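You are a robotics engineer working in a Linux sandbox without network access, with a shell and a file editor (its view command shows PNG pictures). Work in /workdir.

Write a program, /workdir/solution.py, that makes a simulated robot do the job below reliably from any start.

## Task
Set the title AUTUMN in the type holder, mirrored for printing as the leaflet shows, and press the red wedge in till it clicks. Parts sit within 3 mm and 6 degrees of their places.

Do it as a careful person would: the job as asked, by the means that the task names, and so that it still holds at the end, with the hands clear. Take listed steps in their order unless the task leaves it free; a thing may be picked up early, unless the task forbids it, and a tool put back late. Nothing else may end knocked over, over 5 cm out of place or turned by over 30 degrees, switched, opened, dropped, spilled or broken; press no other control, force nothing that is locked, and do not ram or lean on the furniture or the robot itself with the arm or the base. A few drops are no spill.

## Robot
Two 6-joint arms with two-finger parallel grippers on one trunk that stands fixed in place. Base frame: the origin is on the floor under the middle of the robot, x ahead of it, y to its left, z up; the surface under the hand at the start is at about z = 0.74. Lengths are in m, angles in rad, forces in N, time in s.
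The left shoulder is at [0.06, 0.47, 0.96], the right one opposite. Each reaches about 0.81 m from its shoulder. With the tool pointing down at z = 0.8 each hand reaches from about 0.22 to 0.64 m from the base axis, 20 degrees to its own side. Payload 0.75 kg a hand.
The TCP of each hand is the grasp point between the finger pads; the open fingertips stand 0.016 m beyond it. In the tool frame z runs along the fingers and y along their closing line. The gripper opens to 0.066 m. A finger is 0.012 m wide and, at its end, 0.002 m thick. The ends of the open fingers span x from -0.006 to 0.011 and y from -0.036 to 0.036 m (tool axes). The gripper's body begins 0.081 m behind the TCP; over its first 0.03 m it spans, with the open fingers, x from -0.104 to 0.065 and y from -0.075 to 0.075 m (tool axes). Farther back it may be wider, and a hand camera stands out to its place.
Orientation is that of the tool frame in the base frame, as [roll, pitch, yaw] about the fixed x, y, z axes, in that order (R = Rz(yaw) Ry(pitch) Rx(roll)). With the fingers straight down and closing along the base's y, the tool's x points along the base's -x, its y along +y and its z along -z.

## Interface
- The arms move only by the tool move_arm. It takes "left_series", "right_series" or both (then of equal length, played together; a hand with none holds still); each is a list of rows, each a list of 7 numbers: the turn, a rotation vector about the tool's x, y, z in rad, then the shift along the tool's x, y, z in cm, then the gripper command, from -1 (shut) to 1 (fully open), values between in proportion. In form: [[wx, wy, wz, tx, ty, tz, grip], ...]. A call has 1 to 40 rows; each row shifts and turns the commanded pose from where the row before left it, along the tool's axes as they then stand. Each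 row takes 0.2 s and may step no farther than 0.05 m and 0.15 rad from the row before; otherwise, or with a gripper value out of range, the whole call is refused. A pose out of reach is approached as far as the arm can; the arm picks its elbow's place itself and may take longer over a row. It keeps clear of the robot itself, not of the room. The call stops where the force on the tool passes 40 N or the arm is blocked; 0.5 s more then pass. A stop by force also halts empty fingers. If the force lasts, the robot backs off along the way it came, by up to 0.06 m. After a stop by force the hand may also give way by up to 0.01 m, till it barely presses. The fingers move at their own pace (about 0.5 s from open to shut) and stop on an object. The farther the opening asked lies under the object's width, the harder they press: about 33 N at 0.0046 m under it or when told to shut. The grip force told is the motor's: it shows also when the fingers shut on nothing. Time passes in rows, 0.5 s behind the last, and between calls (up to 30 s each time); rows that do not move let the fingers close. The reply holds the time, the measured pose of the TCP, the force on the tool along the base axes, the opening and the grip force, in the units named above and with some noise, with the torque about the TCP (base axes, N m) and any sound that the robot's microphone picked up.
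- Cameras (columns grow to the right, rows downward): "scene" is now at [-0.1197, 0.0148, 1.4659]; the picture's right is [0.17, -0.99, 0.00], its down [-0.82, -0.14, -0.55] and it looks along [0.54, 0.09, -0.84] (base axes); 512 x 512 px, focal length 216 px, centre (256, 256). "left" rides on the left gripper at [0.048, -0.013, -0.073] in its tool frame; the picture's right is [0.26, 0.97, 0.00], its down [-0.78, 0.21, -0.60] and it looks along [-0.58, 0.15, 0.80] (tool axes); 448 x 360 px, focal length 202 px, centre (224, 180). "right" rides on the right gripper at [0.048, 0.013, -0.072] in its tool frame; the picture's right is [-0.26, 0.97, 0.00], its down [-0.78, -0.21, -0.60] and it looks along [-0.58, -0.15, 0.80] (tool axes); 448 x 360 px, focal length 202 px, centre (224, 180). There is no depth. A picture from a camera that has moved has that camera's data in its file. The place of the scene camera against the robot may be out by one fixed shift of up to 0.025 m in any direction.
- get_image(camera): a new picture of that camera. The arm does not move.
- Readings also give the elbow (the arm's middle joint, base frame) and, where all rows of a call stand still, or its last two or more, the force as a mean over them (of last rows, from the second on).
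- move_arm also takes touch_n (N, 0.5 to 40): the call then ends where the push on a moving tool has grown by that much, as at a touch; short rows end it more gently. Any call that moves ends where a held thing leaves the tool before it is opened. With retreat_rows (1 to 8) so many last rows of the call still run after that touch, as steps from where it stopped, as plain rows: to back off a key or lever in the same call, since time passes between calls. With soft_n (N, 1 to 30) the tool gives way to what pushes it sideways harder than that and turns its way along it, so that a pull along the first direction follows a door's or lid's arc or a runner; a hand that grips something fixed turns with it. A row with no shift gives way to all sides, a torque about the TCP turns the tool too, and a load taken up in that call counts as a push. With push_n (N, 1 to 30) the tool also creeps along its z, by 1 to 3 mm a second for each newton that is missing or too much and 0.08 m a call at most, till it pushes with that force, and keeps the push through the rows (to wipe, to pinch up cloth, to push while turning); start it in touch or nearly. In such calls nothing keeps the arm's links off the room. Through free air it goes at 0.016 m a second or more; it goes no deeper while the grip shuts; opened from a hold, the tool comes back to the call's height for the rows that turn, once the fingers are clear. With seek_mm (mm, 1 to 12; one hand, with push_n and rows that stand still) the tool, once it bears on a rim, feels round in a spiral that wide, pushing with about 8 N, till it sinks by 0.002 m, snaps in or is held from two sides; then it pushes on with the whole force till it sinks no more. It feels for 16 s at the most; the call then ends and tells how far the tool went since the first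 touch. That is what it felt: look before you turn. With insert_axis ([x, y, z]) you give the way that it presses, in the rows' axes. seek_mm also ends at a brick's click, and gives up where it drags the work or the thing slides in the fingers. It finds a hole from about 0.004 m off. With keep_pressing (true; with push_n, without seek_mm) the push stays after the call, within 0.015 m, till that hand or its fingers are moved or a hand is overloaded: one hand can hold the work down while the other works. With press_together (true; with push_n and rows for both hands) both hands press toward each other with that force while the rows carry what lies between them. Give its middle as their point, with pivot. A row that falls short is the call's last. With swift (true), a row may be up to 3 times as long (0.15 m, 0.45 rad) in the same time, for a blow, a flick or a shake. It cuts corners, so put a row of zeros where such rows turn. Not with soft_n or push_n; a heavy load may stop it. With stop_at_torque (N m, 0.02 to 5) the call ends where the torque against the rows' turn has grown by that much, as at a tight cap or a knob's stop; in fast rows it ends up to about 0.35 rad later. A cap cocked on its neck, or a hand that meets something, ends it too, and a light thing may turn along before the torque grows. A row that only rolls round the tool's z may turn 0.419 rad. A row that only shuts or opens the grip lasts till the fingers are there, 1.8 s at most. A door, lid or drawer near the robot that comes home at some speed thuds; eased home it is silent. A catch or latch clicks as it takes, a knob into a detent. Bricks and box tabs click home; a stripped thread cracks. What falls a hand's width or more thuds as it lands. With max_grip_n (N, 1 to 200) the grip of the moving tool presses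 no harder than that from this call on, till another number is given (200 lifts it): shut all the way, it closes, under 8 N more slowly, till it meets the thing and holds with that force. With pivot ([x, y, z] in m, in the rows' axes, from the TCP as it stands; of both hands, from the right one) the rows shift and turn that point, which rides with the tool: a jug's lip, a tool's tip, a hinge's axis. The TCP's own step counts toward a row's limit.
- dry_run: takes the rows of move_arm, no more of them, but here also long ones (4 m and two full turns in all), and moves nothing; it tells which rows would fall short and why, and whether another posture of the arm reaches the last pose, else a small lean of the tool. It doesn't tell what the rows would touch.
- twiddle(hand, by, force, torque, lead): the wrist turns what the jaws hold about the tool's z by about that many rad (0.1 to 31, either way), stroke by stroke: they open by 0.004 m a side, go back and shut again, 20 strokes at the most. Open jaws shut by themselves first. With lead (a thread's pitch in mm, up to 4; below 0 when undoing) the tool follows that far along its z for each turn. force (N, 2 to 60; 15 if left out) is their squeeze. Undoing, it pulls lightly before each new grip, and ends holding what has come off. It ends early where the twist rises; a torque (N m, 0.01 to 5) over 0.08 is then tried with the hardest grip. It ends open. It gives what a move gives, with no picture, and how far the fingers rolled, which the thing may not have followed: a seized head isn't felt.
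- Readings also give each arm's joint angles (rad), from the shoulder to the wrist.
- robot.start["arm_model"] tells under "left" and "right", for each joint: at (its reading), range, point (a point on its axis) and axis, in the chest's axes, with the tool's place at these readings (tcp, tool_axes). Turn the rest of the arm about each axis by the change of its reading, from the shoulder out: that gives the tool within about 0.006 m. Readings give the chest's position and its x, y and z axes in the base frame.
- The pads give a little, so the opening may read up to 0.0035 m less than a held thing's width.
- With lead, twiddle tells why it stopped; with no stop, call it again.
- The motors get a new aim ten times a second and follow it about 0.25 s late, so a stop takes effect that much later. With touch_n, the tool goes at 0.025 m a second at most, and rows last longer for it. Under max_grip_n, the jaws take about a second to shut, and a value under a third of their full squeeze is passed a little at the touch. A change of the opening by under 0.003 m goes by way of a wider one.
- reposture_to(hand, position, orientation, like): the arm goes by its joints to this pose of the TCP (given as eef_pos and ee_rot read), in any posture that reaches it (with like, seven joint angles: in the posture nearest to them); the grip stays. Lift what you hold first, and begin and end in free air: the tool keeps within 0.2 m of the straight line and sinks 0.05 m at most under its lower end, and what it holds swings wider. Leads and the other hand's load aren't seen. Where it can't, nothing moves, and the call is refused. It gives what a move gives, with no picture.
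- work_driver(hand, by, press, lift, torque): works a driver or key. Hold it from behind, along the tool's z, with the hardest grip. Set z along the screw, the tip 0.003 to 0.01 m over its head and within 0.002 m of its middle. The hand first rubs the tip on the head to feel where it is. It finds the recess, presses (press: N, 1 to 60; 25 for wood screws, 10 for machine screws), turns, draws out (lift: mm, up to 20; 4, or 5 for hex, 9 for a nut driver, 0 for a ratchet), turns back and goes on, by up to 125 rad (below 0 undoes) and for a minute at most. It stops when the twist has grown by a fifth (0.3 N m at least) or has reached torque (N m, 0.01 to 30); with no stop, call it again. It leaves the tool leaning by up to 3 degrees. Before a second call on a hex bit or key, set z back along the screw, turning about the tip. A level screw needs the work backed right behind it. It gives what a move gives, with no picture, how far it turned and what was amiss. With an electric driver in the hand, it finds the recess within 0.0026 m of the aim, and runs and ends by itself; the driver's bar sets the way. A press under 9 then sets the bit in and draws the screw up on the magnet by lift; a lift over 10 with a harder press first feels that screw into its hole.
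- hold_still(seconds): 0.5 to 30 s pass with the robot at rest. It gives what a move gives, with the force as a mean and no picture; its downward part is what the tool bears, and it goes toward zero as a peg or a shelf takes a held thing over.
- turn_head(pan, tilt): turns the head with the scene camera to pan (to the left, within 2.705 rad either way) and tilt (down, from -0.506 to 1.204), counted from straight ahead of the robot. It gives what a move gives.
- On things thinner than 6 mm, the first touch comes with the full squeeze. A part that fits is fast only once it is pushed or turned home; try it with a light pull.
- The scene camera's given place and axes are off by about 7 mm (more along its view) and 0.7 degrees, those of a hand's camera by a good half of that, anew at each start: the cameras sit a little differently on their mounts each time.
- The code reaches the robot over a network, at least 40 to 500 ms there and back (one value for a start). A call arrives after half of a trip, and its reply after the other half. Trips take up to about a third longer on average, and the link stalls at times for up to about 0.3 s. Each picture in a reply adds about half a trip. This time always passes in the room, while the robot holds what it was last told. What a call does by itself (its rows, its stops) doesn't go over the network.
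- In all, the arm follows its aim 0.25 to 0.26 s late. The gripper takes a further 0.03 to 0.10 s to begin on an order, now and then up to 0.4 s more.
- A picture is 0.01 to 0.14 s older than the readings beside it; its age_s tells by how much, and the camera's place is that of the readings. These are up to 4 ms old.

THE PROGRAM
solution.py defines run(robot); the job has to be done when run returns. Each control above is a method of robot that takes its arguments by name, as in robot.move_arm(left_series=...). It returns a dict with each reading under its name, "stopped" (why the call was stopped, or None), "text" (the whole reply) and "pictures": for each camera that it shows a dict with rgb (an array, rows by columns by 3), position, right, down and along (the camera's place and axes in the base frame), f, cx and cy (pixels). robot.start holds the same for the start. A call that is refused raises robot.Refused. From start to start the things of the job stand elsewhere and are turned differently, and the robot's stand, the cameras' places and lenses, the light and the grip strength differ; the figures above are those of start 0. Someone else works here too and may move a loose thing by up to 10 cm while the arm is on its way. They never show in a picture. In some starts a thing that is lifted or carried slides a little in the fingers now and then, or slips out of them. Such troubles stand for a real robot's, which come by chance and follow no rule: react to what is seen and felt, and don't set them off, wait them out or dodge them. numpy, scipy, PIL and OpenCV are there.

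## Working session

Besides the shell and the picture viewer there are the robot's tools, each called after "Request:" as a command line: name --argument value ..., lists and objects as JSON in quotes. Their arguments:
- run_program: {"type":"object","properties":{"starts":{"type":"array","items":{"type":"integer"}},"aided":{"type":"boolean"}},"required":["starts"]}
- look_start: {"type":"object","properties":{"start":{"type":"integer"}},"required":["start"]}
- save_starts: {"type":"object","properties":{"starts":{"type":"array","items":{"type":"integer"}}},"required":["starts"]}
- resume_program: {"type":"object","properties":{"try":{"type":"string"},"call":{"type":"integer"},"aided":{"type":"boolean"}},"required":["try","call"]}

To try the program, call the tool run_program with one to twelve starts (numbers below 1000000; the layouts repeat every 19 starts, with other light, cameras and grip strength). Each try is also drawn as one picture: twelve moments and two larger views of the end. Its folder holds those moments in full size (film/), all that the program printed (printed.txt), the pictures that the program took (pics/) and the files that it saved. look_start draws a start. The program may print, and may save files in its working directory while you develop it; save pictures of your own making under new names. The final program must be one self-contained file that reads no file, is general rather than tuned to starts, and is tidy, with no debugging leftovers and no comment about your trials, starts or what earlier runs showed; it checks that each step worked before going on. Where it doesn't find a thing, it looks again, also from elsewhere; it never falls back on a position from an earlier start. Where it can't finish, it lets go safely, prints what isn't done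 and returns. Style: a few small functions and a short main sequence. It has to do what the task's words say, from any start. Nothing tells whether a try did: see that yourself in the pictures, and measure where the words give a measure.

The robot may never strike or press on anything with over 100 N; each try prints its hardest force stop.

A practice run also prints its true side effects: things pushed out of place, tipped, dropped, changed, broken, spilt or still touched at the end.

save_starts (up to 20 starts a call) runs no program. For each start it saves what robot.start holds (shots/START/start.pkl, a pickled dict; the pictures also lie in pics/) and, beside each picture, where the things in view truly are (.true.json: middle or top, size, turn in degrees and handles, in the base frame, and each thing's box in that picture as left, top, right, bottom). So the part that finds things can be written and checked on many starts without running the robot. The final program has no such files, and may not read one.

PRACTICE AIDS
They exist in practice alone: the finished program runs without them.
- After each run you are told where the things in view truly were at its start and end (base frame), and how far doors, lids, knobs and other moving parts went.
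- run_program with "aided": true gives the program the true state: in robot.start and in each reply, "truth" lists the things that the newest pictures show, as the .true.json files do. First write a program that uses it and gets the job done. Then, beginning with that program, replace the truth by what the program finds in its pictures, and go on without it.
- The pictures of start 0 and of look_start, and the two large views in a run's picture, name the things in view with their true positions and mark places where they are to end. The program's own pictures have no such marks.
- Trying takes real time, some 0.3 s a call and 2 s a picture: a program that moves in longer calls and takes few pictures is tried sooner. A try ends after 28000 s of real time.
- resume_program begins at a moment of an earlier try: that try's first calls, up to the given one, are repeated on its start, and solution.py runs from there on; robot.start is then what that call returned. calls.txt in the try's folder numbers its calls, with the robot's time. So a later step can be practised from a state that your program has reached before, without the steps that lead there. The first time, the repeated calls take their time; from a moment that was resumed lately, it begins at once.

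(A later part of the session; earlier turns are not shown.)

View /workdir/dev/last_039.png

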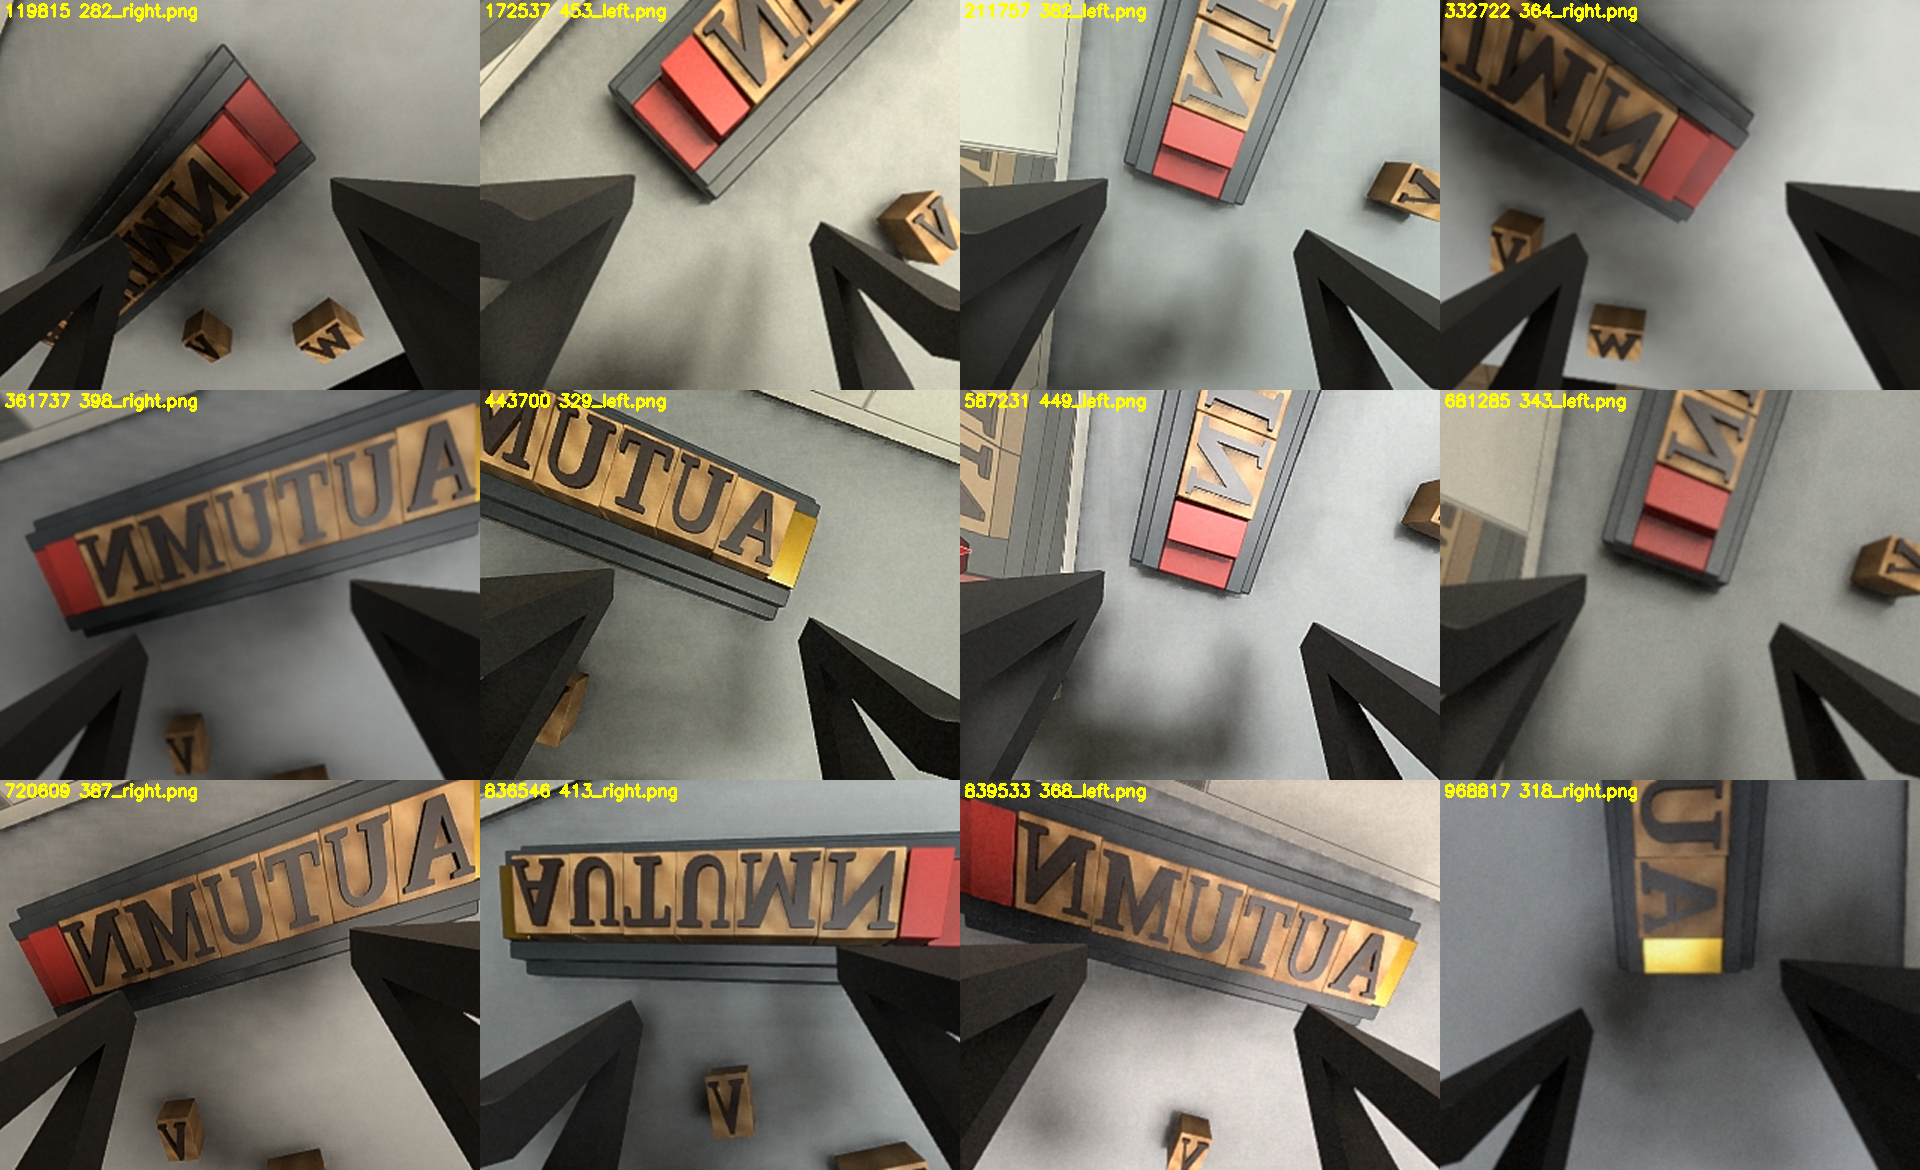

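```bash
cd /workdir; cat src/p3*.py
```

```text
# ---------------------------------------------------------------- measuring in one picture

Fit = namedtuple("Fit", "pose rows misses matched count")
WINDOW, PLAY = 48, 8
LYING = spread((3, 3, 0.1), (0.1, 0.1, 4))


class View:
    """A hand camera's picture, balanced to grey, with its colour classes. Poses here are in the camera's frame."""

    def __init__(self, picture):
        rgb = picture["rgb"].astype(np.float32)
        self.in_colour = cv2.blur(rgb, (3, 3)).max(2) < 245    # overexposed pixels have lost their tint
        pixels = rgb.reshape(-1, 3)[::7] + 1
        pale = pixels[np.ptp(pixels, axis=1) < 0.25 * pixels.max(1)]
        pale = pale[pale.sum(1) >= 0.6 * np.percentile(pale.sum(1), 95)]
        self.rgb = rgb / np.median(pale / pale.mean(1, keepdims=True), axis=0) * (160 / np.median(pale))
        self.rgb = self.rgb.astype(np.float32)
        self.focal, self.centre = picture["f"], np.array([picture["cx"], picture["cy"]]) - 0.5
        r, g, b = cv2.GaussianBlur(self.rgb, (0, 0), 0.6).transpose(2, 0, 1)
        self.warmth, self.redness = (r - b) / (r + 15), (r - 2 * g + b) / (r + 15)
        self.free, self.lit = np.ones(rgb.shape[:2], np.uint8), cv2.dilate(r, np.ones((5, 5))) > 30
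        relief = cv2.morphologyEx(g, cv2.MORPH_GRADIENT, np.ones((3, 3)))
        self.plain = (self.warmth < 0.16) & (g > 75) & (relief < 16)

    @property
    def bare(self):
        """The pixels that show an even, pale surface."""
        return self.plain * self.free

    def project(self, points):
        return points[..., :2] / np.maximum(points[..., 2:], 0.01) * self.focal + self.centre

    def sample(self, image, pixels):
        """Values of an image at these pixels, zero outside it."""
        u, v = np.round(pixels).astype(int).T
        inside = (u > 2) & (v > 2) & (u < image.shape[1] - 3) & (v < image.shape[0] - 3)
        return image[v * inside, u * inside] * inside

    def cover(self, points, margin):
        """Rules out the pixels behind the hull of these points."""
        hull = cv2.convexHull(np.round(self.project(points)).astype(np.int32))
        cv2.fillConvexPoly(self.free, hull, 0)
        cv2.polylines(self.free, [hull], True, 0, 2 * margin + 1)


def hidden(points, blockers):
    """Which points lie behind one of the (shape, pose) pairs."""
    behind = np.zeros(len(points), bool)
    for shape, T in blockers:
        eye, local = inv(T)[:3, 3], apply(inv(T), points)
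        for solid in shape.solids:
            passes = (solid + (0.1 * MM, -0.1 * MM) - local[..., None]) / (eye - local + 1e-12)[..., None]
            behind |= np.maximum(passes.min(2).max(1), 0) < np.minimum(passes.max(2).min(1), 1)
    return behind


def visible_edges(view, shape, T, blockers, masked):
    """The edge pieces that should show, and whether each lies on an outline or is a crease."""
    edges = shape.edges
    middle = edges[:, :2].mean(1)
    front = np.einsum("nfk,nk->nf", edges[:, 2:4], inv(T)[:3, 3] - middle) > 0
    outline = (front[:, 0] != front[:, 1]) | ~edges[:, 3].any(1)
    keep = outline | (front.all(1) & (edges[:, 4, 0] >= 0))
    ends = apply(T, edges[:, :2])
    pixels = view.project(ends)
    keep &= (ends[..., 2].min(1) > 0.025) & (norm(pixels[:, 0] - pixels[:, 1], axis=1) > 1.2)
    keep &= view.sample(view.free if masked else view.lit, pixels.mean(1)) > 0
    keep[keep] = ~hidden(ends[keep].reshape(-1, 3), blockers + [(shape, T)]).reshape(-1, 2).any(1)
    return edges[keep], outline[keep]


def find_edges(view, edges, outline, T, radius):
    """Looks across each piece for its step in colour: gives normals, the steps' places along them, and weights."""
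    ends = view.project(apply(T, edges[:, :2]))
    along, middle = ends[:, 1] - ends[:, 0], ends.mean(1)
    normal = along[:, ::-1] * (1, -1) / norm(along, axis=1, keepdims=True)
    outside = view.project(apply(T, edges[:, :2].mean(1) + MM * edges[:, 2:4].sum(1))) - middle
    normal *= np.where((outside * normal).sum(1, keepdims=True) < 0, -1, 1)
    offsets = np.arange(-2 * radius - 3, 2 * radius + 4) / 2
    xy = middle[:, None, None] + normal[:, None, None] * offsets[:, None, None] + along[:, None, None] * np.linspace(-0.35, 0.35, 4)[:, None]
    strip = cv2.remap(view.rgb, xy.reshape(len(edges), -1, 2).astype(np.float32), None, cv2.INTER_CUBIC, borderMode=cv2.BORDER_REPLICATE)
    profile = strip.reshape(len(edges), len(offsets), -1, 3).mean(2)
    fall = profile[:, :-2] - profile[:, 2:]
    signed = outline & edges[:, 4].any(1)
    contrast, coloured = np.abs(fall.mean(2)), edges[:, 4].sum(1, keepdims=True) > -0.1
    step = np.where(signed[:, None], np.einsum("nok,nk->no", fall, edges[:, 4]) + 0.3 * contrast * coloured, contrast)
    before, here, after = step[:, :-2], step[:, 1:-1], step[:, 2:]
    merit = np.minimum(here, 25) * (here >= before) * (here > after) * np.exp(-(offsets[2:-2] / radius) ** 2)
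    best = np.arange(len(edges)), merit.argmax(1)
    offset = offsets[2:-2][best[1]] + 0.25 * (before - after)[best] / np.minimum((before - 2 * here + after)[best], -1e-6)
    weight = np.minimum(here[best] / 12, 1) * (merit[best] > 2) * np.where(outline | ~edges[:, 4].any(1), 1, 0.4)
    return normal, (middle * normal).sum(1) + np.where(weight > 0, offset, 0), weight


def fit_edges(view, shape, guess, doubt, blockers, radii, masked=True):
    """Moves a shape from a guess (with that covariance) onto its edges in the picture."""
    T, stiffness = guess, inv(doubt)
    edges, outline = visible_edges(view, shape, T, blockers, masked)
    for n, radius in enumerate(radii):
        if n == len(radii) - 2:
            edges, outline = visible_edges(view, shape, T, blockers, masked)
        if len(edges) < 8:
            return Fit(guess, None, None, 0, 0)
        normal, place, weight = find_edges(view, edges, outline, T, radius)
        middle = edges[:, :2].mean(1)
        for scale in (radius / 2, radius / 3, radius / 4):
            points = apply(T, middle)
            miss = place - (view.project(points) * normal).sum(1)
            pull = np.c_[normal, -(normal * points[:, :2]).sum(1) / points[:, 2]] * view.focal / points[:, 2:] @ T[:3, :3]
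            trust = weight / np.sqrt(1 + (miss / scale) ** 2) / (0.3 + scale)
            rows, misses = np.c_[pull, np.cross(middle, pull)] * trust[:, None], miss * trust
            change = np.linalg.solve(rows.T @ rows + stiffness, rows.T @ misses - stiffness @ gap(guess, T))
            T = T @ pose(change[:3], change[3:])
    Q, R = np.linalg.qr(rows)
    # Edges along a direction say nothing of a slip that way, so the share that is matched is the worse of x's and y's.
    sharp = outline | ~edges[:, 4].any(1)
    say = (pull[:, :2] ** 2 / (np.square(pull).sum(1, keepdims=True) + 1e-9) + 0.02) * sharp[:, None]
    matched = ((weight > 0) & (np.abs(miss) < 0.9)) @ say / (say.sum(0) + 1e-9)
    return Fit(T, R, Q.T @ (misses - rows @ change), matched.min(), sharp.sum())


def best_fit(view, shape, guess, doubt, blockers, masked=True):
    """Fits from the guess and, unless that is plainly right, from beside it: parallel edges can mislead."""
    doubt = doubt + np.diag(spread(0.7, 0.5) ** 2)
    best = fit_edges(view, shape, guess, doubt, blockers, (5, 4, 3, 2, 2), masked)
    for axis in (1, 0) if masked else (2, 0, 1):
        sigma, way = np.sqrt(doubt[axis, axis]), np.eye(3)[axis]
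        if best.count >= 10 and (best.matched < 0.8 or sigma > 1.2 * MM):
            starts = [best.pose @ pose(way * (gap(best.pose, guess)[axis] + k * max(1.1 * sigma, 2 * MM))) for k in (-2, -1, 1, 2)]
            fits = [best] + [fit_edges(view, shape, start, doubt, blockers, (5, 4, 3, 2, 2), masked) for start in starts]
            best = max(fits, key=lambda fit: fit.matched - 0.01 * gap(guess, fit.pose) @ inv(doubt) @ gap(guess, fit.pose))
    return best


def tint_of(view, kind):
    return view.redness if kind == "wedge" else view.warmth * (view.redness < 0.3)


def evidence(tint, faintest=0.4):
    """From +1 where a pixel has a part's tint to -1 where it hasn't, measured against the strongest tint nearby."""
    return np.clip((tint / np.maximum(cv2.dilate(tint, np.ones((7, 7))), faintest) - 0.5) * 4, -1, 1)


def sketch(shape, T, to_window):
    """For each pixel of a small window, its shares of the part's sides, its top and its letter."""
    def pixels(points):
        return np.round((to_window(apply(T, points)) * 3 + 1) * 16).astype(np.int32)

    canvas = np.zeros((3 * WINDOW, 3 * WINDOW, 3), np.uint8)
    cv2.fillConvexPoly(canvas, cv2.convexHull(pixels(shape.corners)), (255, 0, 0), shift=4)
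    cv2.fillConvexPoly(canvas, cv2.convexHull(pixels(shape.corners[shape.corners[:, 2] > 0.015])), (0, 255, 0), shift=4)
    for layer in shape.glyph:
        cv2.fillPoly(canvas, [pixels(line) for line in layer], (0, 0, 255), shift=4)
    return cv2.resize(canvas, (WINDOW, WINDOW), interpolation=cv2.INTER_AREA).astype(np.float32) / 255


def match_sketches(view, guesses, usable):
    """Slides each (kind, pose) guess over one spot of the picture: gives (gain, kind, pose), the best first."""
    kind, T = guesses[0]
    centre = apply(T, SHAPES[kind].corners.mean(0))
    zoom = WINDOW / 0.054 * centre[2] ** 2 / view.focal / norm(centre)
    corner = view.project(centre) * zoom - WINDOW / 2
    shift = np.float32([[zoom, 0, PLAY - corner[0]], [0, zoom, PLAY - corner[1]]])
    tint, red, weight = (cv2.warpAffine(image.astype(np.float32), shift, (WINDOW + 2 * PLAY,) * 2)
                         for image in (tint_of(view, kind), view.rgb[..., 0], usable))
    colour = evidence(tint, 0.3)
    light = np.clip((red / np.percentile(np.r_[red[colour * weight > 0], 1], 85) - 0.7) / 0.15, -1, 1)
    ink = -light * np.where(light < 0, 1, np.maximum(colour, 0.3))
    seen = np.dstack([colour, np.minimum(colour, light), ink]).astype(np.float32) * weight[..., None]
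    found = []
    for kind, T in guesses:
        drawn = sketch(SHAPES[kind], T, lambda points: view.project(points) * zoom - corner)
        _, gain, _, best = cv2.minMaxLoc(cv2.matchTemplate(seen, drawn, cv2.TM_CCORR))
        found.append((gain, kind, pose(np.r_[np.subtract(best, PLAY) / zoom * centre[2] / view.focal, 0]) @ T))
    return sorted(found, key=lambda entry: -entry[0])


def read_off(view, guesses, usable, blockers):
    """Picks, of many (kind, pose) guesses for one spot, the one that both colours and edges bear out. Gives its kind and fit."""
    rough = [(kind, fit_edges(view, SHAPES[kind], T, np.diag(spread(3, (2, 2, 5)) ** 2), blockers, (3, 2, 2)))
             for _, kind, T in match_sketches(view, guesses, usable)[:5]]
    enough = max(fit.matched for _, fit in rough) - 0.1
    _, kind, T = match_sketches(view, [(kind, fit.pose) for kind, fit in rough if fit.matched >= enough], usable)[0]
    return kind, fit_edges(view, SHAPES[kind], T, np.diag(spread(3, 2) ** 2), blockers, (2, 2, 2))


def fit_in_all(sights, shape, T):
    """Fits a part at about this pose in each (view, camera, blockers). Gives the mean score, and the pose from the best fit."""
    fits = [(fit_edges(view, shape, inv(camera) @ T, np.diag(spread(4, 5 if sights[1:] else 10) ** 2), blockers, (5, 3, 2, 2)), camera)
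            for view, camera, blockers in sights]
    fit, camera = max(fits, key=lambda entry: entry[0].matched * (entry[0].count > 20))
    return np.mean([fit.count * (fit.matched - 0.6) for fit, _ in fits]), camera @ fit.pose


def best_in_all(sights, shape, guesses, count):
    return sorted((fit_in_all(sights, shape, T) for T in guesses), key=lambda entry: -entry[0])[:count]


def any_way(shape, point):
    """Poses of a part's box about a point: on each face, flat or tilted."""
    tilts = [np.eye(4)] + [turn(angle * DEG) for turn in (roll, pitch) for angle in (-22, 22)]
    return [pose(point) @ yaw(angle * DEG) @ tilt @ face @ pose(-shape.corners.mean(0))
            for angle in range(0, 180, 15) for tilt in tilts for face in FACES[:3]]


def laid_flat(shape, T):
    """The nearest pose in which a part lies flat on the table."""
    axis, middle = T[:3, np.abs(T[2, :3]).argmax()], apply(T, shape.corners.mean(0))
    axis = axis * np.sign(axis[2])
    T = pose(middle, np.cross(axis, (0, 0, 1)) / np.sinc(np.arccos(min(axis[2], 1)) / np.pi)) @ pose(-middle) @ T
    return up(TABLE - apply(T, shape.corners)[:, 2].min()) @ T


def which_way_up(sights, shape, guesses):
    """The best of these poses and of their quarter turns, with its score and its doubt. Lying flat on the table is likeliest."""
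    middle = pose(shape.corners.mean(0))
    for count in (2, 1):
        guesses = [T @ middle @ turn @ inv(middle) for _, T in best_in_all(sights, shape, guesses, count) for turn in QUARTER_TURNS]
    score, T = best_in_all(sights, shape, guesses, 1)[0]
    flat_score, flat = best_in_all(sights, shape, [laid_flat(shape, guess) for guess in guesses], 1)[0]
    if flat_score > 0.75 * score and abs(apply(flat, shape.corners)[:, 2].min() - TABLE) < 0.007:
        return flat_score, laid_flat(shape, flat), LYING
    return score, T, spread(3, 4)


def blobs(mask, smallest=25):
    """Middles and areas of the patches of a mask."""
    mask = cv2.morphologyEx(mask.astype(np.uint8), cv2.MORPH_CLOSE, np.ones((3, 3)))
    _, _, stats, middles = cv2.connectedComponentsWithStats(mask)
    return [(middle, area) for middle, area in zip(middles[1:], stats[1:, 4]) if area >= smallest]
```

```bash
cd /workdir; cat src/p6*.py; cat dev/off.py; cat dev/debug.py
```

```text
# ---------------------------------------------------------------- the things on the table

FINGER_HULL = [*FINGER_BACK, *FINGER_FRONT, (-3, 0, 16), (7, 0, 16), (-31, 8, -65), (16, 18, -26), (6, 70, -34), (-31, 70, -65)]
GOOD_MATCH, FULL_MATCH, CLEAR = 0.6, 0.9, 1400
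PAD, IN_HAND = np.array([0.002, 0, 0.011]), spread((1.5, 0.45, 1.5), (1, 5, 1))


def clarity(view, T):
    """Pixels per metre on a level face at this pose, up to what is enough for reading it."""
    return min(view.focal * np.sqrt(abs(T[:3, 2] @ T[:3, 3]) / max(T[2, 3], 0.03) ** 3), CLEAR)


def on_table(T):
    return pose((T[0, 3], T[1, 3], TABLE)) @ yaw(np.arctan2(T[1, 0], T[0, 0]))


def hold(arm, part, T):
    """Takes a part as held at this pose in the tool's frame, but squared up between the pads."""
    axis = T[:3, np.abs(T[1, :3]).argmax()]
    middle = apply(T, (0, 0, 0.015))
    part.put(pose(middle * (1, 0, 1), np.cross(axis * np.sign(axis[1]), (0, 1, 0))) @ pose(-middle) @ T, IN_HAND, arm)


class World:
    def __init__(self, robot):
        self.belief, self.table, self.sounds = Belief(), Table(), []
        self.arms = [Arm(robot, side, self.belief, self.sounds) for side in SIGN]
        self.robot, self.active, self.holder, self.parts = robot, None, None, []
        self.row_checked, self.setbacks, self.last_place, self.wedge_upright = True, 0, None, True

    def things(self):
        return self.parts + [self.holder] * (self.holder is not None)

    def held(self, arm=None):
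        return [part for part in self.parts if part.parent in ([arm] if arm else self.arms)]

    def lying(self):
        return [thing for thing in self.things() if thing.parent not in self.arms]

    def loose(self, kind=None):
        return [part for part in self.parts if not part.parent and kind in (None, part.kind)]

    def row(self):
        """The parts that are set in the holder, from the brass stop on."""
        return sorted((part for part in self.parts if part.parent is self.holder is not None), key=lambda part: -part.local()[0, 3])

    def holder_shows(self):
        return any(thing.seen for thing in self.row() + [self.holder])

    def heights(self, but=None):
        """The map of heights without one part. To get at a stray one, the fingers may brush the holder."""
        heights = self.table.heights([thing for thing in self.lying() if thing is not but])
        return np.maximum(heights - 0.004, 0) if but and but.is_stray() else heights

    def forget(self):
        """Drops what was learnt of the arms and the table, in case it was wrong. The row and what is held stay known."""
        self.table, self.parts = Table(), [part for part in self.parts if part.parent]
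        for arm in self.arms:
            self.belief.blur(arm.cols, ARM_ERRORS, keep=0)
        if self.holder:
            self.holder.put(self.holder.pose(), ON_TABLE)
        for thing in self.things():
            thing.seen = False

    def lose(self, part):
        """Forgets a part that may now lie any way up, but for where to look for it."""
        self.parts.remove(part)
        self.last_place = part.pose()[:3, 3]
        self.wedge_upright &= part.kind != "wedge"

    def anchor(self):
        """Counts all places from the holder's, so that the table's maps stay true while the arms' errors are learnt."""
        change = np.eye(len(self.belief.x))
        for axis in (0, 1):
            places = [thing.own[axis] for thing in self.things() if not thing.parent] + [arm.cols[6 + axis] for arm in self.arms]
            change[places, self.holder.own[axis]] -= 1
        self.belief.P = change @ self.belief.P @ change.T

    def latched(self):
        """Whether the wedge was heard to click in, and hasn't been heard to come loose since."""
        heard = " ".join(self.sounds)
        return heard.rfind("snap") > heard.rfind("pop")

    def photo(self, arm):
        return View(self.robot.get_image(camera=arm.side)["pictures"][arm.side])

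    def mask_fingers(self, view, arm):
        self.measure_fingers(view, arm)
        for s in (-1, 1):
            view.cover(apply(inv(arm.mount()), finger_points(FINGER_HULL, arm.opening, s) * MM), 3)

    def level(self, view, arm):
        """Learns how a camera truly stands over the table from the near blocks, which are hard to mistake."""
        for part in self.loose():
            self.follow(view, arm, part)
        self.find_parts(view, arm, list(GLYPHS), 0.45)

    def study(self, view, arm):
        """Brings all things and the table's map up to date with a picture. Parts come first: they are harder to mistake."""
        for part in self.held(arm):
            if not self.follow(view, arm, part):
                self.find_in_hand(view, arm, part)
        missed = [part for part in self.lying() if part is not self.holder and not self.follow(view, arm, part)]
        if self.holder and self.follow(view, arm, self.holder) or self.find_holder(view, arm):
            for part in missed:
                self.follow(view, arm, part)
        self.find_parts(view, arm, list(GLYPHS))
        if self.wedge_upright:    # one picture doesn't tell which way up it is
            self.find_parts(view, arm, ["wedge"])
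        self.parts = [part for part in self.parts if part.parent or part.seen or not self.is_gone(view, arm, part)]
        known = view.free - self.unexplained(view, arm, [thing for thing in self.lying() if thing.seen])
        self.table.add(view, arm.camera(), self.lying(), known)

    def look(self, arm):
        view = self.photo(arm)
        self.mask_fingers(view, arm)
        self.study(view, arm)
        return view

    def observation(self, arm, thing):
        """How a thing's pose in the arm's camera follows from the errors, and from which."""
        return lambda: inv(arm.camera()) @ thing.pose(), np.unique(np.r_[arm.cols, arm.mount_cols, thing.cols])

    def blockers(self, arm, but=None, held=False):
        return [(thing.shape, inv(arm.camera()) @ thing.pose()) for thing in (self.held(arm) if held else self.things()) if thing is not but]

    def absorb(self, arm, thing, fit):
        far = norm(fit.pose[:3, 3])
        return self.belief.absorb(*self.observation(arm, thing), fit, spread(0.1 + 2 * far, 0.15 if thing is self.holder else 0.7))

    def measure_fingers(self, view, arm):
        """Finds how the camera sits against the empty fingers. Their whole outline has to show: their cut-outs can mislead."""
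        observation = lambda: inv(arm.mount()), arm.mount_cols
        guess, _, doubt = self.belief.expect(*observation)
        unsure = np.sqrt(np.trace(doubt[:3, :3]))
        if unsure > 0.3 * MM and not self.held(arm):
            shifts = grid((0, -4, 4), (0, -4, 4), (0, -8, 8))[:27 if unsure > 3 * MM else 1] * MM
            shape, doubt = fingers_shape(arm.opening), doubt + np.diag(spread(0.3, 0.1) ** 2)
            fits = [fit_edges(view, shape, pose(shift) @ guess, doubt, [], (14, 10, 6, 3, 2, 2)) for shift in shifts]
            fit = max(fits, key=lambda fit: fit.matched)
            if fit.matched > FULL_MATCH:
                self.belief.absorb(*observation, fit, spread(0.25, 0.1))

    def expected(self, arm, thing):
        """A thing's pose in the arm's camera with its covariance, and whether that is sure enough to look for it there."""
        guess, _, doubt = self.belief.expect(*self.observation(arm, thing))
        return guess, doubt, np.trace(doubt[:3, :3]) < (10 * MM) ** 2

    def follow(self, view, arm, thing):
        """Measures a known thing near where it is expected."""
        thing.seen = False
        if view.sample(np.ones_like(view.free), view.project(apply(inv(arm.camera()) @ thing.pose(), thing.shape.corners))).any():
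            guess, doubt, sure = self.expected(arm, thing)
            if sure:
                fit = best_fit(view, thing.shape, guess, doubt, self.blockers(arm, thing), thing.parent is not arm)
                thing.seen = fit.matched > GOOD_MATCH and fit.count > (12 if thing.parent else 20) and self.absorb(arm, thing, fit)
        return thing.seen

    def find_in_hand(self, view, arm, part):
        """Looks for a held part that has slid or turned between the pads."""
        starts = [pose(PAD + (x * MM, 0, z * MM), (0, turn * DEG, 0)) @ pose(-PAD) @ part.local()
                  for x, z, turn in grid((-5, 0, 5), (-4, 0, 4, 8), range(-45, 46, 15))]
        doubt = np.diag(spread(3, (1, 8, 1)) ** 2)
        fits = [fit_edges(view, part.shape, inv(arm.mount()) @ T, doubt, [], (5, 4, 3, 2, 2), False) for T in starts]
        fit = max(fits, key=lambda fit: fit.matched)
        if fit.matched > GOOD_MATCH and fit.count > 10:
            hold(arm, part, arm.mount() @ fit.pose)
            part.seen = self.absorb(arm, part, fit)

    def on_level(self, view, arm, pixel, height):
        """The point at that height over the table that a pixel shows; None if that is no place for work."""
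        camera = arm.camera()
        ray = camera[:3, :3] @ np.r_[(pixel - view.centre) / view.focal, 1]
        point = camera[:3, 3] + ray * (TABLE + height - camera[2, 3]) / ray[2]
        within = 0.15 < point[0] < 0.7 and abs(point[1]) < 0.5 and at(self.table.leaflet, point) == 0
        return point if within and ray[2] < -0.5 * norm(ray) else None

    def holder_guesses(self, view, arm):
        """Poses of the holder that suit a red and a brass patch at its length from each other, or else one such patch."""
        ends = [[point for middle, _ in blobs(mask * view.free) if (point := self.on_level(view, arm, middle, 0.021)) is not None]
                for mask in (view.redness > 0.35, (view.redness < -0.07) & (view.warmth > 0.4))]
        length = (STOP + END) * MM
        for red, brass in itertools.product(*ends):
            if abs(norm(brass - red) - length) < 0.025:
                yield pose((red + brass) / 2 - (0, 0, 0.021)) @ yaw(np.arctan2(*(brass - red)[1::-1]))
        for x, points in zip((-length / 2, length / 2), ends if self.holder else ()):
            for shift in (point - apply(self.holder.pose(), (x, 0, 0.021)) for point in points):
                if norm(shift) < 0.04:
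                    yield pose(shift) @ self.holder.pose()

    def find_holder(self, view, arm):
        doubt = np.diag(spread((4, 4, 1.5), (0.6, 0.6, 2)) ** 2)
        for guess in self.holder_guesses(view, arm):
            inside = [(part.shape, inv(arm.camera()) @ guess @ part.local()) for part in self.row()]
            fit = best_fit(view, SHAPES["holder"], inv(arm.camera()) @ guess, doubt, inside + self.blockers(arm, held=True))
            if fit.matched > 0.7 and fit.count > 60:
                known, self.holder = self.holder, self.holder or Thing(self.belief, "holder", guess)
                self.holder.seen = known and self.absorb(arm, known, fit) or self.place(arm, self.holder, fit)
                return self.holder.seen
        return False

    def place(self, arm, thing, fit):
        """Takes a thing as lying on the table where a fit shows it."""
        thing.put(on_table(arm.camera() @ fit.pose), ON_TABLE)
        return self.absorb(arm, thing, fit)

    def unexplained(self, view, arm, things, points=()):
        """The free pixels that none of these things, and none of these sets of points, covers."""
        free, view.free = view.free, view.free.copy()
        for thing in things:
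            view.cover(apply(inv(arm.camera()) @ thing.pose(), thing.shape.corners), 2 if thing.seen or self.expected(arm, thing)[2] else 25)
        for corners in points:
            view.cover(apply(inv(arm.camera()), corners), 2)
        usable, view.free = view.free, free
        return usable

    def patches(self, view, arm, kind, usable):
        """The patches of a part's colour and about its size: their middles in the picture and over the table."""
        for middle, area in blobs((evidence(tint_of(view, kind)) > 0) * usable):
            point = self.on_level(view, arm, middle, 0.014)
            if point is not None:
                depth = apply(inv(arm.camera()), point)
                if 200 < area * depth[2] ** 3 / norm(depth) / (MM * view.focal) ** 2 < 2400:
                    yield middle, point

    def find_parts(self, view, arm, kinds, farthest=0.7):
        """Reads the patches of these parts' colour that no known thing accounts for."""
        known = [thing for thing in self.things() if thing.parent or thing is self.holder
                 or thing.seen and thing.clarity > 0.75 * clarity(view, inv(arm.camera()) @ thing.pose())]
        usable = self.unexplained(view, arm, known)
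        for _, point in self.patches(view, arm, kinds[0], usable):
            if point[0] < farthest:
                self.read_part(view, arm, kinds, np.r_[point[:2], TABLE], usable)

    def sight(self, view, arm):
        return view, arm.camera(), self.blockers(arm)

    def stray_guesses(self, view, arm, kind, place):
        """Poses in which a part that has fallen near a place would suit a patch that nothing accounts for, the best first."""
        heights, guesses = Table().heights(self.lying()), []
        for middle, point in self.patches(view, arm, kind, self.unexplained(view, arm, self.parts, self.holder.solids()[-2:])):
            point = self.on_level(view, arm, middle, 0.012 + min(at(heights, point), 0.023))
            if point is not None and norm(point[:2] - place[:2]) < 0.1:
                guesses += any_way(SHAPES[kind], point)
        return [T for score, T in best_in_all([self.sight(view, arm)], SHAPES[kind], guesses, 4) if score > 4]

    def read_part(self, view, arm, kinds, point, usable):
        """Finds which part lies at a point, and how. A reading from a clearer view isn't overruled."""
        to_camera = inv(arm.camera())
        clear = clarity(view, to_camera @ pose(point))
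        old = next((part for part in self.loose() if part.kind in kinds and norm(part.pose()[:2, 3] - point[:2]) < 0.024), None)
        if old and clear < 0.8 * old.clarity:
            kinds = [old.kind]
        guesses = [(kind, to_camera @ pose(point) @ yaw(angle * DEG)) for kind in kinds for angle in range(0, 360, 12)]
        blockers = [(thing.shape, to_camera @ thing.pose()) for thing in self.things() if thing.seen and thing is not old]
        kind, fit = read_off(view, guesses, usable, blockers)
        if fit.matched < 0.7 or view.sample(view.free, view.project(apply(fit.pose, SHAPES[kind].corners))).mean() < 0.8:
            return
        for part in self.loose(kind):
            if kind == "wedge" and abs(gap(to_camera @ part.pose(), fit.pose)[5]) > np.pi / 2:
                part.base = part.base @ yaw(np.pi)
            if (part is old or not part.seen) and self.absorb(arm, part, fit):
                part.seen, part.clarity = True, max(clear, part.clarity)
                return
        part = old or Thing(self.belief, kind, np.eye(4))
        part.kind, part.clarity, part.seen = kind, clear, self.place(arm, part, fit)
        if part.seen and not old:
            self.parts.append(part)

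    def is_gone(self, view, arm, part):
        """Whether the place of a part is in plain view and shows nothing of its colour."""
        points = apply(inv(arm.camera()) @ part.pose(), (part.shape.corners * 3 + part.shape.corners.mean(0)) / 4)
        pixels = view.project(points)
        in_view = (view.sample(view.free, pixels) > 0) & ~hidden(points, self.blockers(arm, part))
        tinted = view.sample(evidence(tint_of(view, part.kind)), pixels) > 0
        return in_view.all() and points[:, 2].max() < 0.3 and tinted.mean() < 0.2 and self.expected(arm, part)[2]


# offline replay of a try from its saved pictures alone
exec(open('/workdir/dev/rep.py').read())
import os
def campose(j):
    T=np.eye(4); T[:3,:3]=Rotation.from_matrix(np.array([j['right'],j['down'],j['along']]).T).as_matrix(); T[:3,3]=j['position']; return T
class Tape:
    def __init__(s,run):
        s.d=f'/workdir/runs/{run}/pics/'
        s.names=[os.path.basename(p)[:-5] for p in sorted(glob.glob(s.d+'*.json')) if 'scene' not in p and 'true' not in p and not os.path.basename(p).startswith('000')]
        s.i=0; s.paths=[]
    def seek(s,name): s.i=s.names.index(name)
    def photo(s,w,arm):
        n=s.names[s.i]; s.i+=1; assert n.endswith(arm.side),(n,arm.side)
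        j=json.load(open(s.d+n+'.json'))
        arm.stand(inverse(arm.side,campose(j)@inv(camera_mount(arm.side)))); arm.aim=arm.q.copy(); arm.opening=0.066
        s.last=dict(rgb=cv2.imread(s.d+n+'.png')[...,::-1].copy(),f=j['f'],cx=j['cx'],cy=j['cy'])
        v=View(s.last); v.pic=s.last; v.name=n
        return v
def install(tape):
    World.photo=lambda w,arm: tape.photo(w,arm)
    def follow(a,path,pace=0.03):
        tape.paths.append((a,[a.q]+list(path))); a.stand(path[-1]); a.aim=a.q.copy()
    Arm.follow=follow
def foot(w):
    L=w.table.leaflet
    return [(y,round(float(np.argmax(L[int((y+0.7)*1000)]>0))/1000,3)) for y in (-0.5,-0.3,-0.1,0.1)]
def mapimg(w):
    h=w.heights(); m=np.dstack([np.clip(h*1500,0,255),w.table.roomy*60+w.table.extent*40,np.clip(h*1500,0,255)]).astype(np.uint8)
    return m
def showmap(m): return np.ascontiguousarray(m[100:1100,150:800].transpose(1,0,2)[::-1,::-1])


# ======================================================== development only
import pickle, time, os, traceback
np.set_printoptions(suppress=True, linewidth=200, precision=3)
import builtins
TRACE=open('trace.txt','w')
def print(*a,**k):
    builtins.print(*a,file=TRACE,flush=True)
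    t=' '.join(map(str,a))
    if not t.startswith((' ','>','left joints','right joints')): builtins.print(t[-400:])
def draw(w,arm,view,rgb,s=2):
    o=cv2.resize(np.ascontiguousarray((255*(rgb/255.)**0.7).astype(np.uint8)),None,fx=s,fy=s,interpolation=cv2.INTER_CUBIC)
    c,_=cv2.findContours(cv2.resize(view.free,None,fx=s,fy=s,interpolation=0),cv2.RETR_LIST,cv2.CHAIN_APPROX_SIMPLE); cv2.drawContours(o,c,-1,(0,0,255),1)
    for t in w.things():
        T=inv(arm.camera())@t.pose()
        e,ol=visible_edges(view,t.shape,T,w.blockers(arm,t),t.parent is not arm)
        for p in view.project(apply(T,e[:,:2].mean(1))): cv2.circle(o,tuple(int(x) for x in ((p+.5)*s-.5)*16),16,(0,255,0) if t.seen else (255,0,255),-1,cv2.LINE_AA,4)
        if len(e):
            p=view.project(T[:3,3])*s; f=DBG['fits'].get(id(t))
            cv2.putText(o,t.kind+(' %.2f'%f.matched if f else ''),(int(np.clip(p[0],0,800))+20,int(np.clip(p[1],40,700))-20),0,0.6,(255,255,0),2)
    return o
DBG=dict(n=0,calls=0,fits={},truth=None,log=[])
def mmdeg(g): return '['+' '.join('%.1f'%x for x in g/spread(1,1))+']'
def snapshot(w):
    return pickle.dumps(dict(x=w.belief.x,P=w.belief.P.astype(np.float64),active=w.active and w.active.side,
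        arms=[{k:v for k,v in vars(a).items() if k not in('belief','robot','reply','sounds')} for a in w.arms],
        things=[dict({k:v for k,v in vars(t).items() if k not in('belief','parent','grip')},grip=getattr(t,'grip',None) and (t.grip.arm.side,*t.grip[1:]),parent=t.parent and (t.parent.side if isinstance(t.parent,Arm) else 'holder')) for t in w.things()]))
_vinit=View.__init__
def vinit(v,pic): _vinit(v,pic); v.pic=pic; v.fits={}; v.call=DBG['calls']; v.truth=DBG['truth']; DBG['view']=v
View.__init__=vinit
_winit=World.__init__
def winit(w,r): _winit(w,r); DBG['world']=w
World.__init__=winit
_bf=best_fit
def best_fit(*a,**k): DBG['last']=_bf(*a,**k); return DBG['last']
_fo=World.follow
def fo(w,view,arm,t):
    DBG['last']=None; DBG['view']=view; r=_fo(w,view,arm,t)
    if DBG['last'] is not None: view.fits[id(t)]=DBG['last']
    return r
World.follow=fo
_ab=World.absorb
def ab(w,arm,t,fit): DBG['view'].fits[id(t)]=fit; return _ab(w,arm,t,fit)
World.absorb=ab
_me=World.measure_fingers
def me(w,v,arm):
    x=w.belief.x[arm.mount_cols].copy(); wide=np.trace(w.belief.P[np.ix_(arm.mount_cols[:3],arm.mount_cols[:3])])>(3*MM)**2; _me(w,v,arm)
    if wide: print('fingers',arm.side,'call',DBG['calls'],mmdeg(w.belief.x[arm.mount_cols]),'measured' if np.abs(x-w.belief.x[arm.mount_cols]).max()>1e-7 else 'NOT MEASURED')
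World.measure_fingers=me
_mf=World.mask_fingers
def mf(w,v,arm): DBG['view']=v; _mf(w,v,arm)
World.mask_fingers=mf
_study=World.study
def study(w,view,arm):
    n=DBG['n']; DBG['n']+=1; t0=time.time(); pic=view.pic; DBG['view']=view; view.tool=arm.pose(); view.before=snapshot(w)
    DBG['log'].append(dict(n=n,call=view.call,side=arm.side,before=view.before,truth=view.truth,png=cv2.imencode('.png',pic['rgb'])[1],f=pic['f'],cx=pic['cx'],cy=pic['cy']))
    _study(w,view,arm); F=DBG['fits']=view.fits
    print('  look',n,'call',view.call,arm.side[0],'%.1fs'%(time.time()-t0),' '.join('%s%s%.2f/%d'%(t.kind,'+' if t.seen else '-',F[id(t)].matched,F[id(t)].count) for t in w.things() if id(t) in F and F[id(t)].count),'jump',mmdeg(gap(view.tool,arm.pose())),
        *['| held in holder '+mmdeg(gap(w.holder.pose(),t.pose()))+' in hand '+mmdeg(w.belief.x[t.own]) for t in w.held(arm) if w.holder and norm(t.pose()[:2,3]-w.holder.pose()[:2,3])<0.09])
    cv2.imwrite('v%03d.jpg'%n,draw(w,arm,view,pic['rgb'])[...,::-1],[cv2.IMWRITE_JPEG_QUALITY,88])
World.study=study
class Spy:
    def __init__(s,r): s.r=r; s.start=r.start; s.Refused=r.Refused
    def __getattr__(s,name):
        def f(**kw):
            out=getattr(s.r,name)(**kw); DBG['calls']+=1
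            if out.get('truth'): DBG['truth']=out['truth']
            odd=[l for l in out.get('text','').split('\n') if not l.startswith(('left_','right_','left j','right j','time_s','chest','head pan','stops so far')) and name!='get_image']
            if out.get('stopped') or odd: print('!! call',DBG['calls'],str(odd)[:200])
            return out
        return f
_cr=check_row
def check_row(w):
    n=DBG['n']; _cr(w)
    print('  row',w.row_checked,*['%s%s'%(p.kind[0],mmdeg(gap(np.eye(4),p.local()))) for p in w.row()])
_fih=World.find_in_hand
def fih(w,view,arm,p):
    T=p.local(); _fih(w,view,arm,p); print('!! find_in_hand look',DBG['n']-1,p.kind,p.seen,mmdeg(gap(T,p.local())))
World.find_in_hand=fih
_rs=World.stray_guesses
def rs(w,view,arm,kind,place):
    out=_rs(w,view,arm,kind,place); print('  strays look',DBG['n']-1,kind,len(out)); return out
World.stray_guesses=rs
_ww=which_way_up
def which_way_up(*a):
    s,T,d=_ww(*a); print('  way up %.1f at %s up %s z %s'%(s,T[:3,3],T[2,:3].round(2),T[:3,2].round(2))); return s,T,d
_settle=Arm.settle
def settle(a,target,point=np.eye(4),*k,**kw):
    c=DBG['calls']; e0=gap(target,a.pose()@point); r=_settle(a,target,point,*k,**kw)
    if VERBOSE: print('    settle',DBG['calls']-c,'' if np.abs(gap(target,a.pose()@point)/k[0]).max()<1 else 'FAIL','from',mmdeg(e0),'to',mmdeg(gap(target,a.pose()@point)),'F',a.force)
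    return r
Arm.settle=settle
_follow=Arm.follow
def follow(a,path,*k,**kw):
    q0,a0=a.q,a.aim; _follow(a,path,*k,**kw)
    DBG['moves'].append((DBG['calls'],a.side,q0,path,a.q,a0,a.aim,a.sag.copy()))
    if VERBOSE>1: print('      follow ask',((path[-1]-q0)*1e3).round(1),'miss',((a.q-path[-1])*1e3).round(1),'play',((a.aim-a.q-a.sag)*1e3).round().astype(int))
Arm.follow=follow
DBG['moves']=[]
VERBOSE=2
def traced(name):
    f=globals().get(name)
    if f is None: return
    def g(*a,**k):
        print('>',name,'call',DBG['calls'],*[np.array(x)*1e3 if type(x) is tuple else x.kind if isinstance(x,Thing) else ('%s lean %d open %d'%(x.arm.side,round(np.degrees(np.arcsin(np.clip(x.tool[2,0],-1,1)))),x.opening*1e3)) if type(x).__name__=='Grip' else x if isinstance(x,str) else x[:3,3] if getattr(x,'shape',None)==(4,4) else '' for x in a])
        try: return f(*a,**k)
        except Setback as e:
            print('  SETBACK in',name,':',e); raise
    globals()[name]=g
for _n in('survey','search','pick','put_down','set_part','poke','press_down','carry','recover','find_stray','withdraw','look_at','plan','press_wedge','check_row'): traced(_n)
def dreport(w):
    for t in w.things():
        T=t.pose(); print('  ',t.kind,T[:3,3],'yaw %.1f'%np.degrees(np.arctan2(T[1,0],T[0,0])),'clar %d'%t.clarity,'in holder '+mmdeg(gap(np.eye(4),t.local())) if t.parent and t.parent is w.holder else '')
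    for a in w.arms:
        e=w.belief.x[a.cols]; print(' ',a.side,'joints',(e[:6]/DEG).round(1),'base',mmdeg(e[6:12]),'tool',mmdeg(e[12:18]),'mount',mmdeg(w.belief.x[a.mount_cols]))
_run=run
def run(robot):
    t0=time.time()
    try: _run(Spy(robot))
    except Exception: print('CRASH',traceback.format_exc())
    w=DBG.get('world')
    if w:
        dreport(w); m=np.dstack([np.clip(w.heights()*3000,0,255),w.table.roomy*60,np.clip(w.heights()*3000,0,255)]).astype(np.uint8)
        cv2.imwrite('map.png',np.ascontiguousarray(m[200:1200,150:750].transpose(1,0,2)[::-1,::-1]))
        pickle.dump(dict(log=DBG['log'],table=dict(leaflet=w.table.leaflet.astype(np.float16),roomy=w.table.roomy,bare=w.table.bare,extent=w.table.extent),moves=DBG['moves'],end=snapshot(w)),open('log.pkl','wb'))
    print('latched',w.latched(),'row',''.join(p.kind[0] for p in w.row()),'done: calls',DBG['calls'],'looks',DBG['n'],'real %.0fs'%(time.time()-t0))
```

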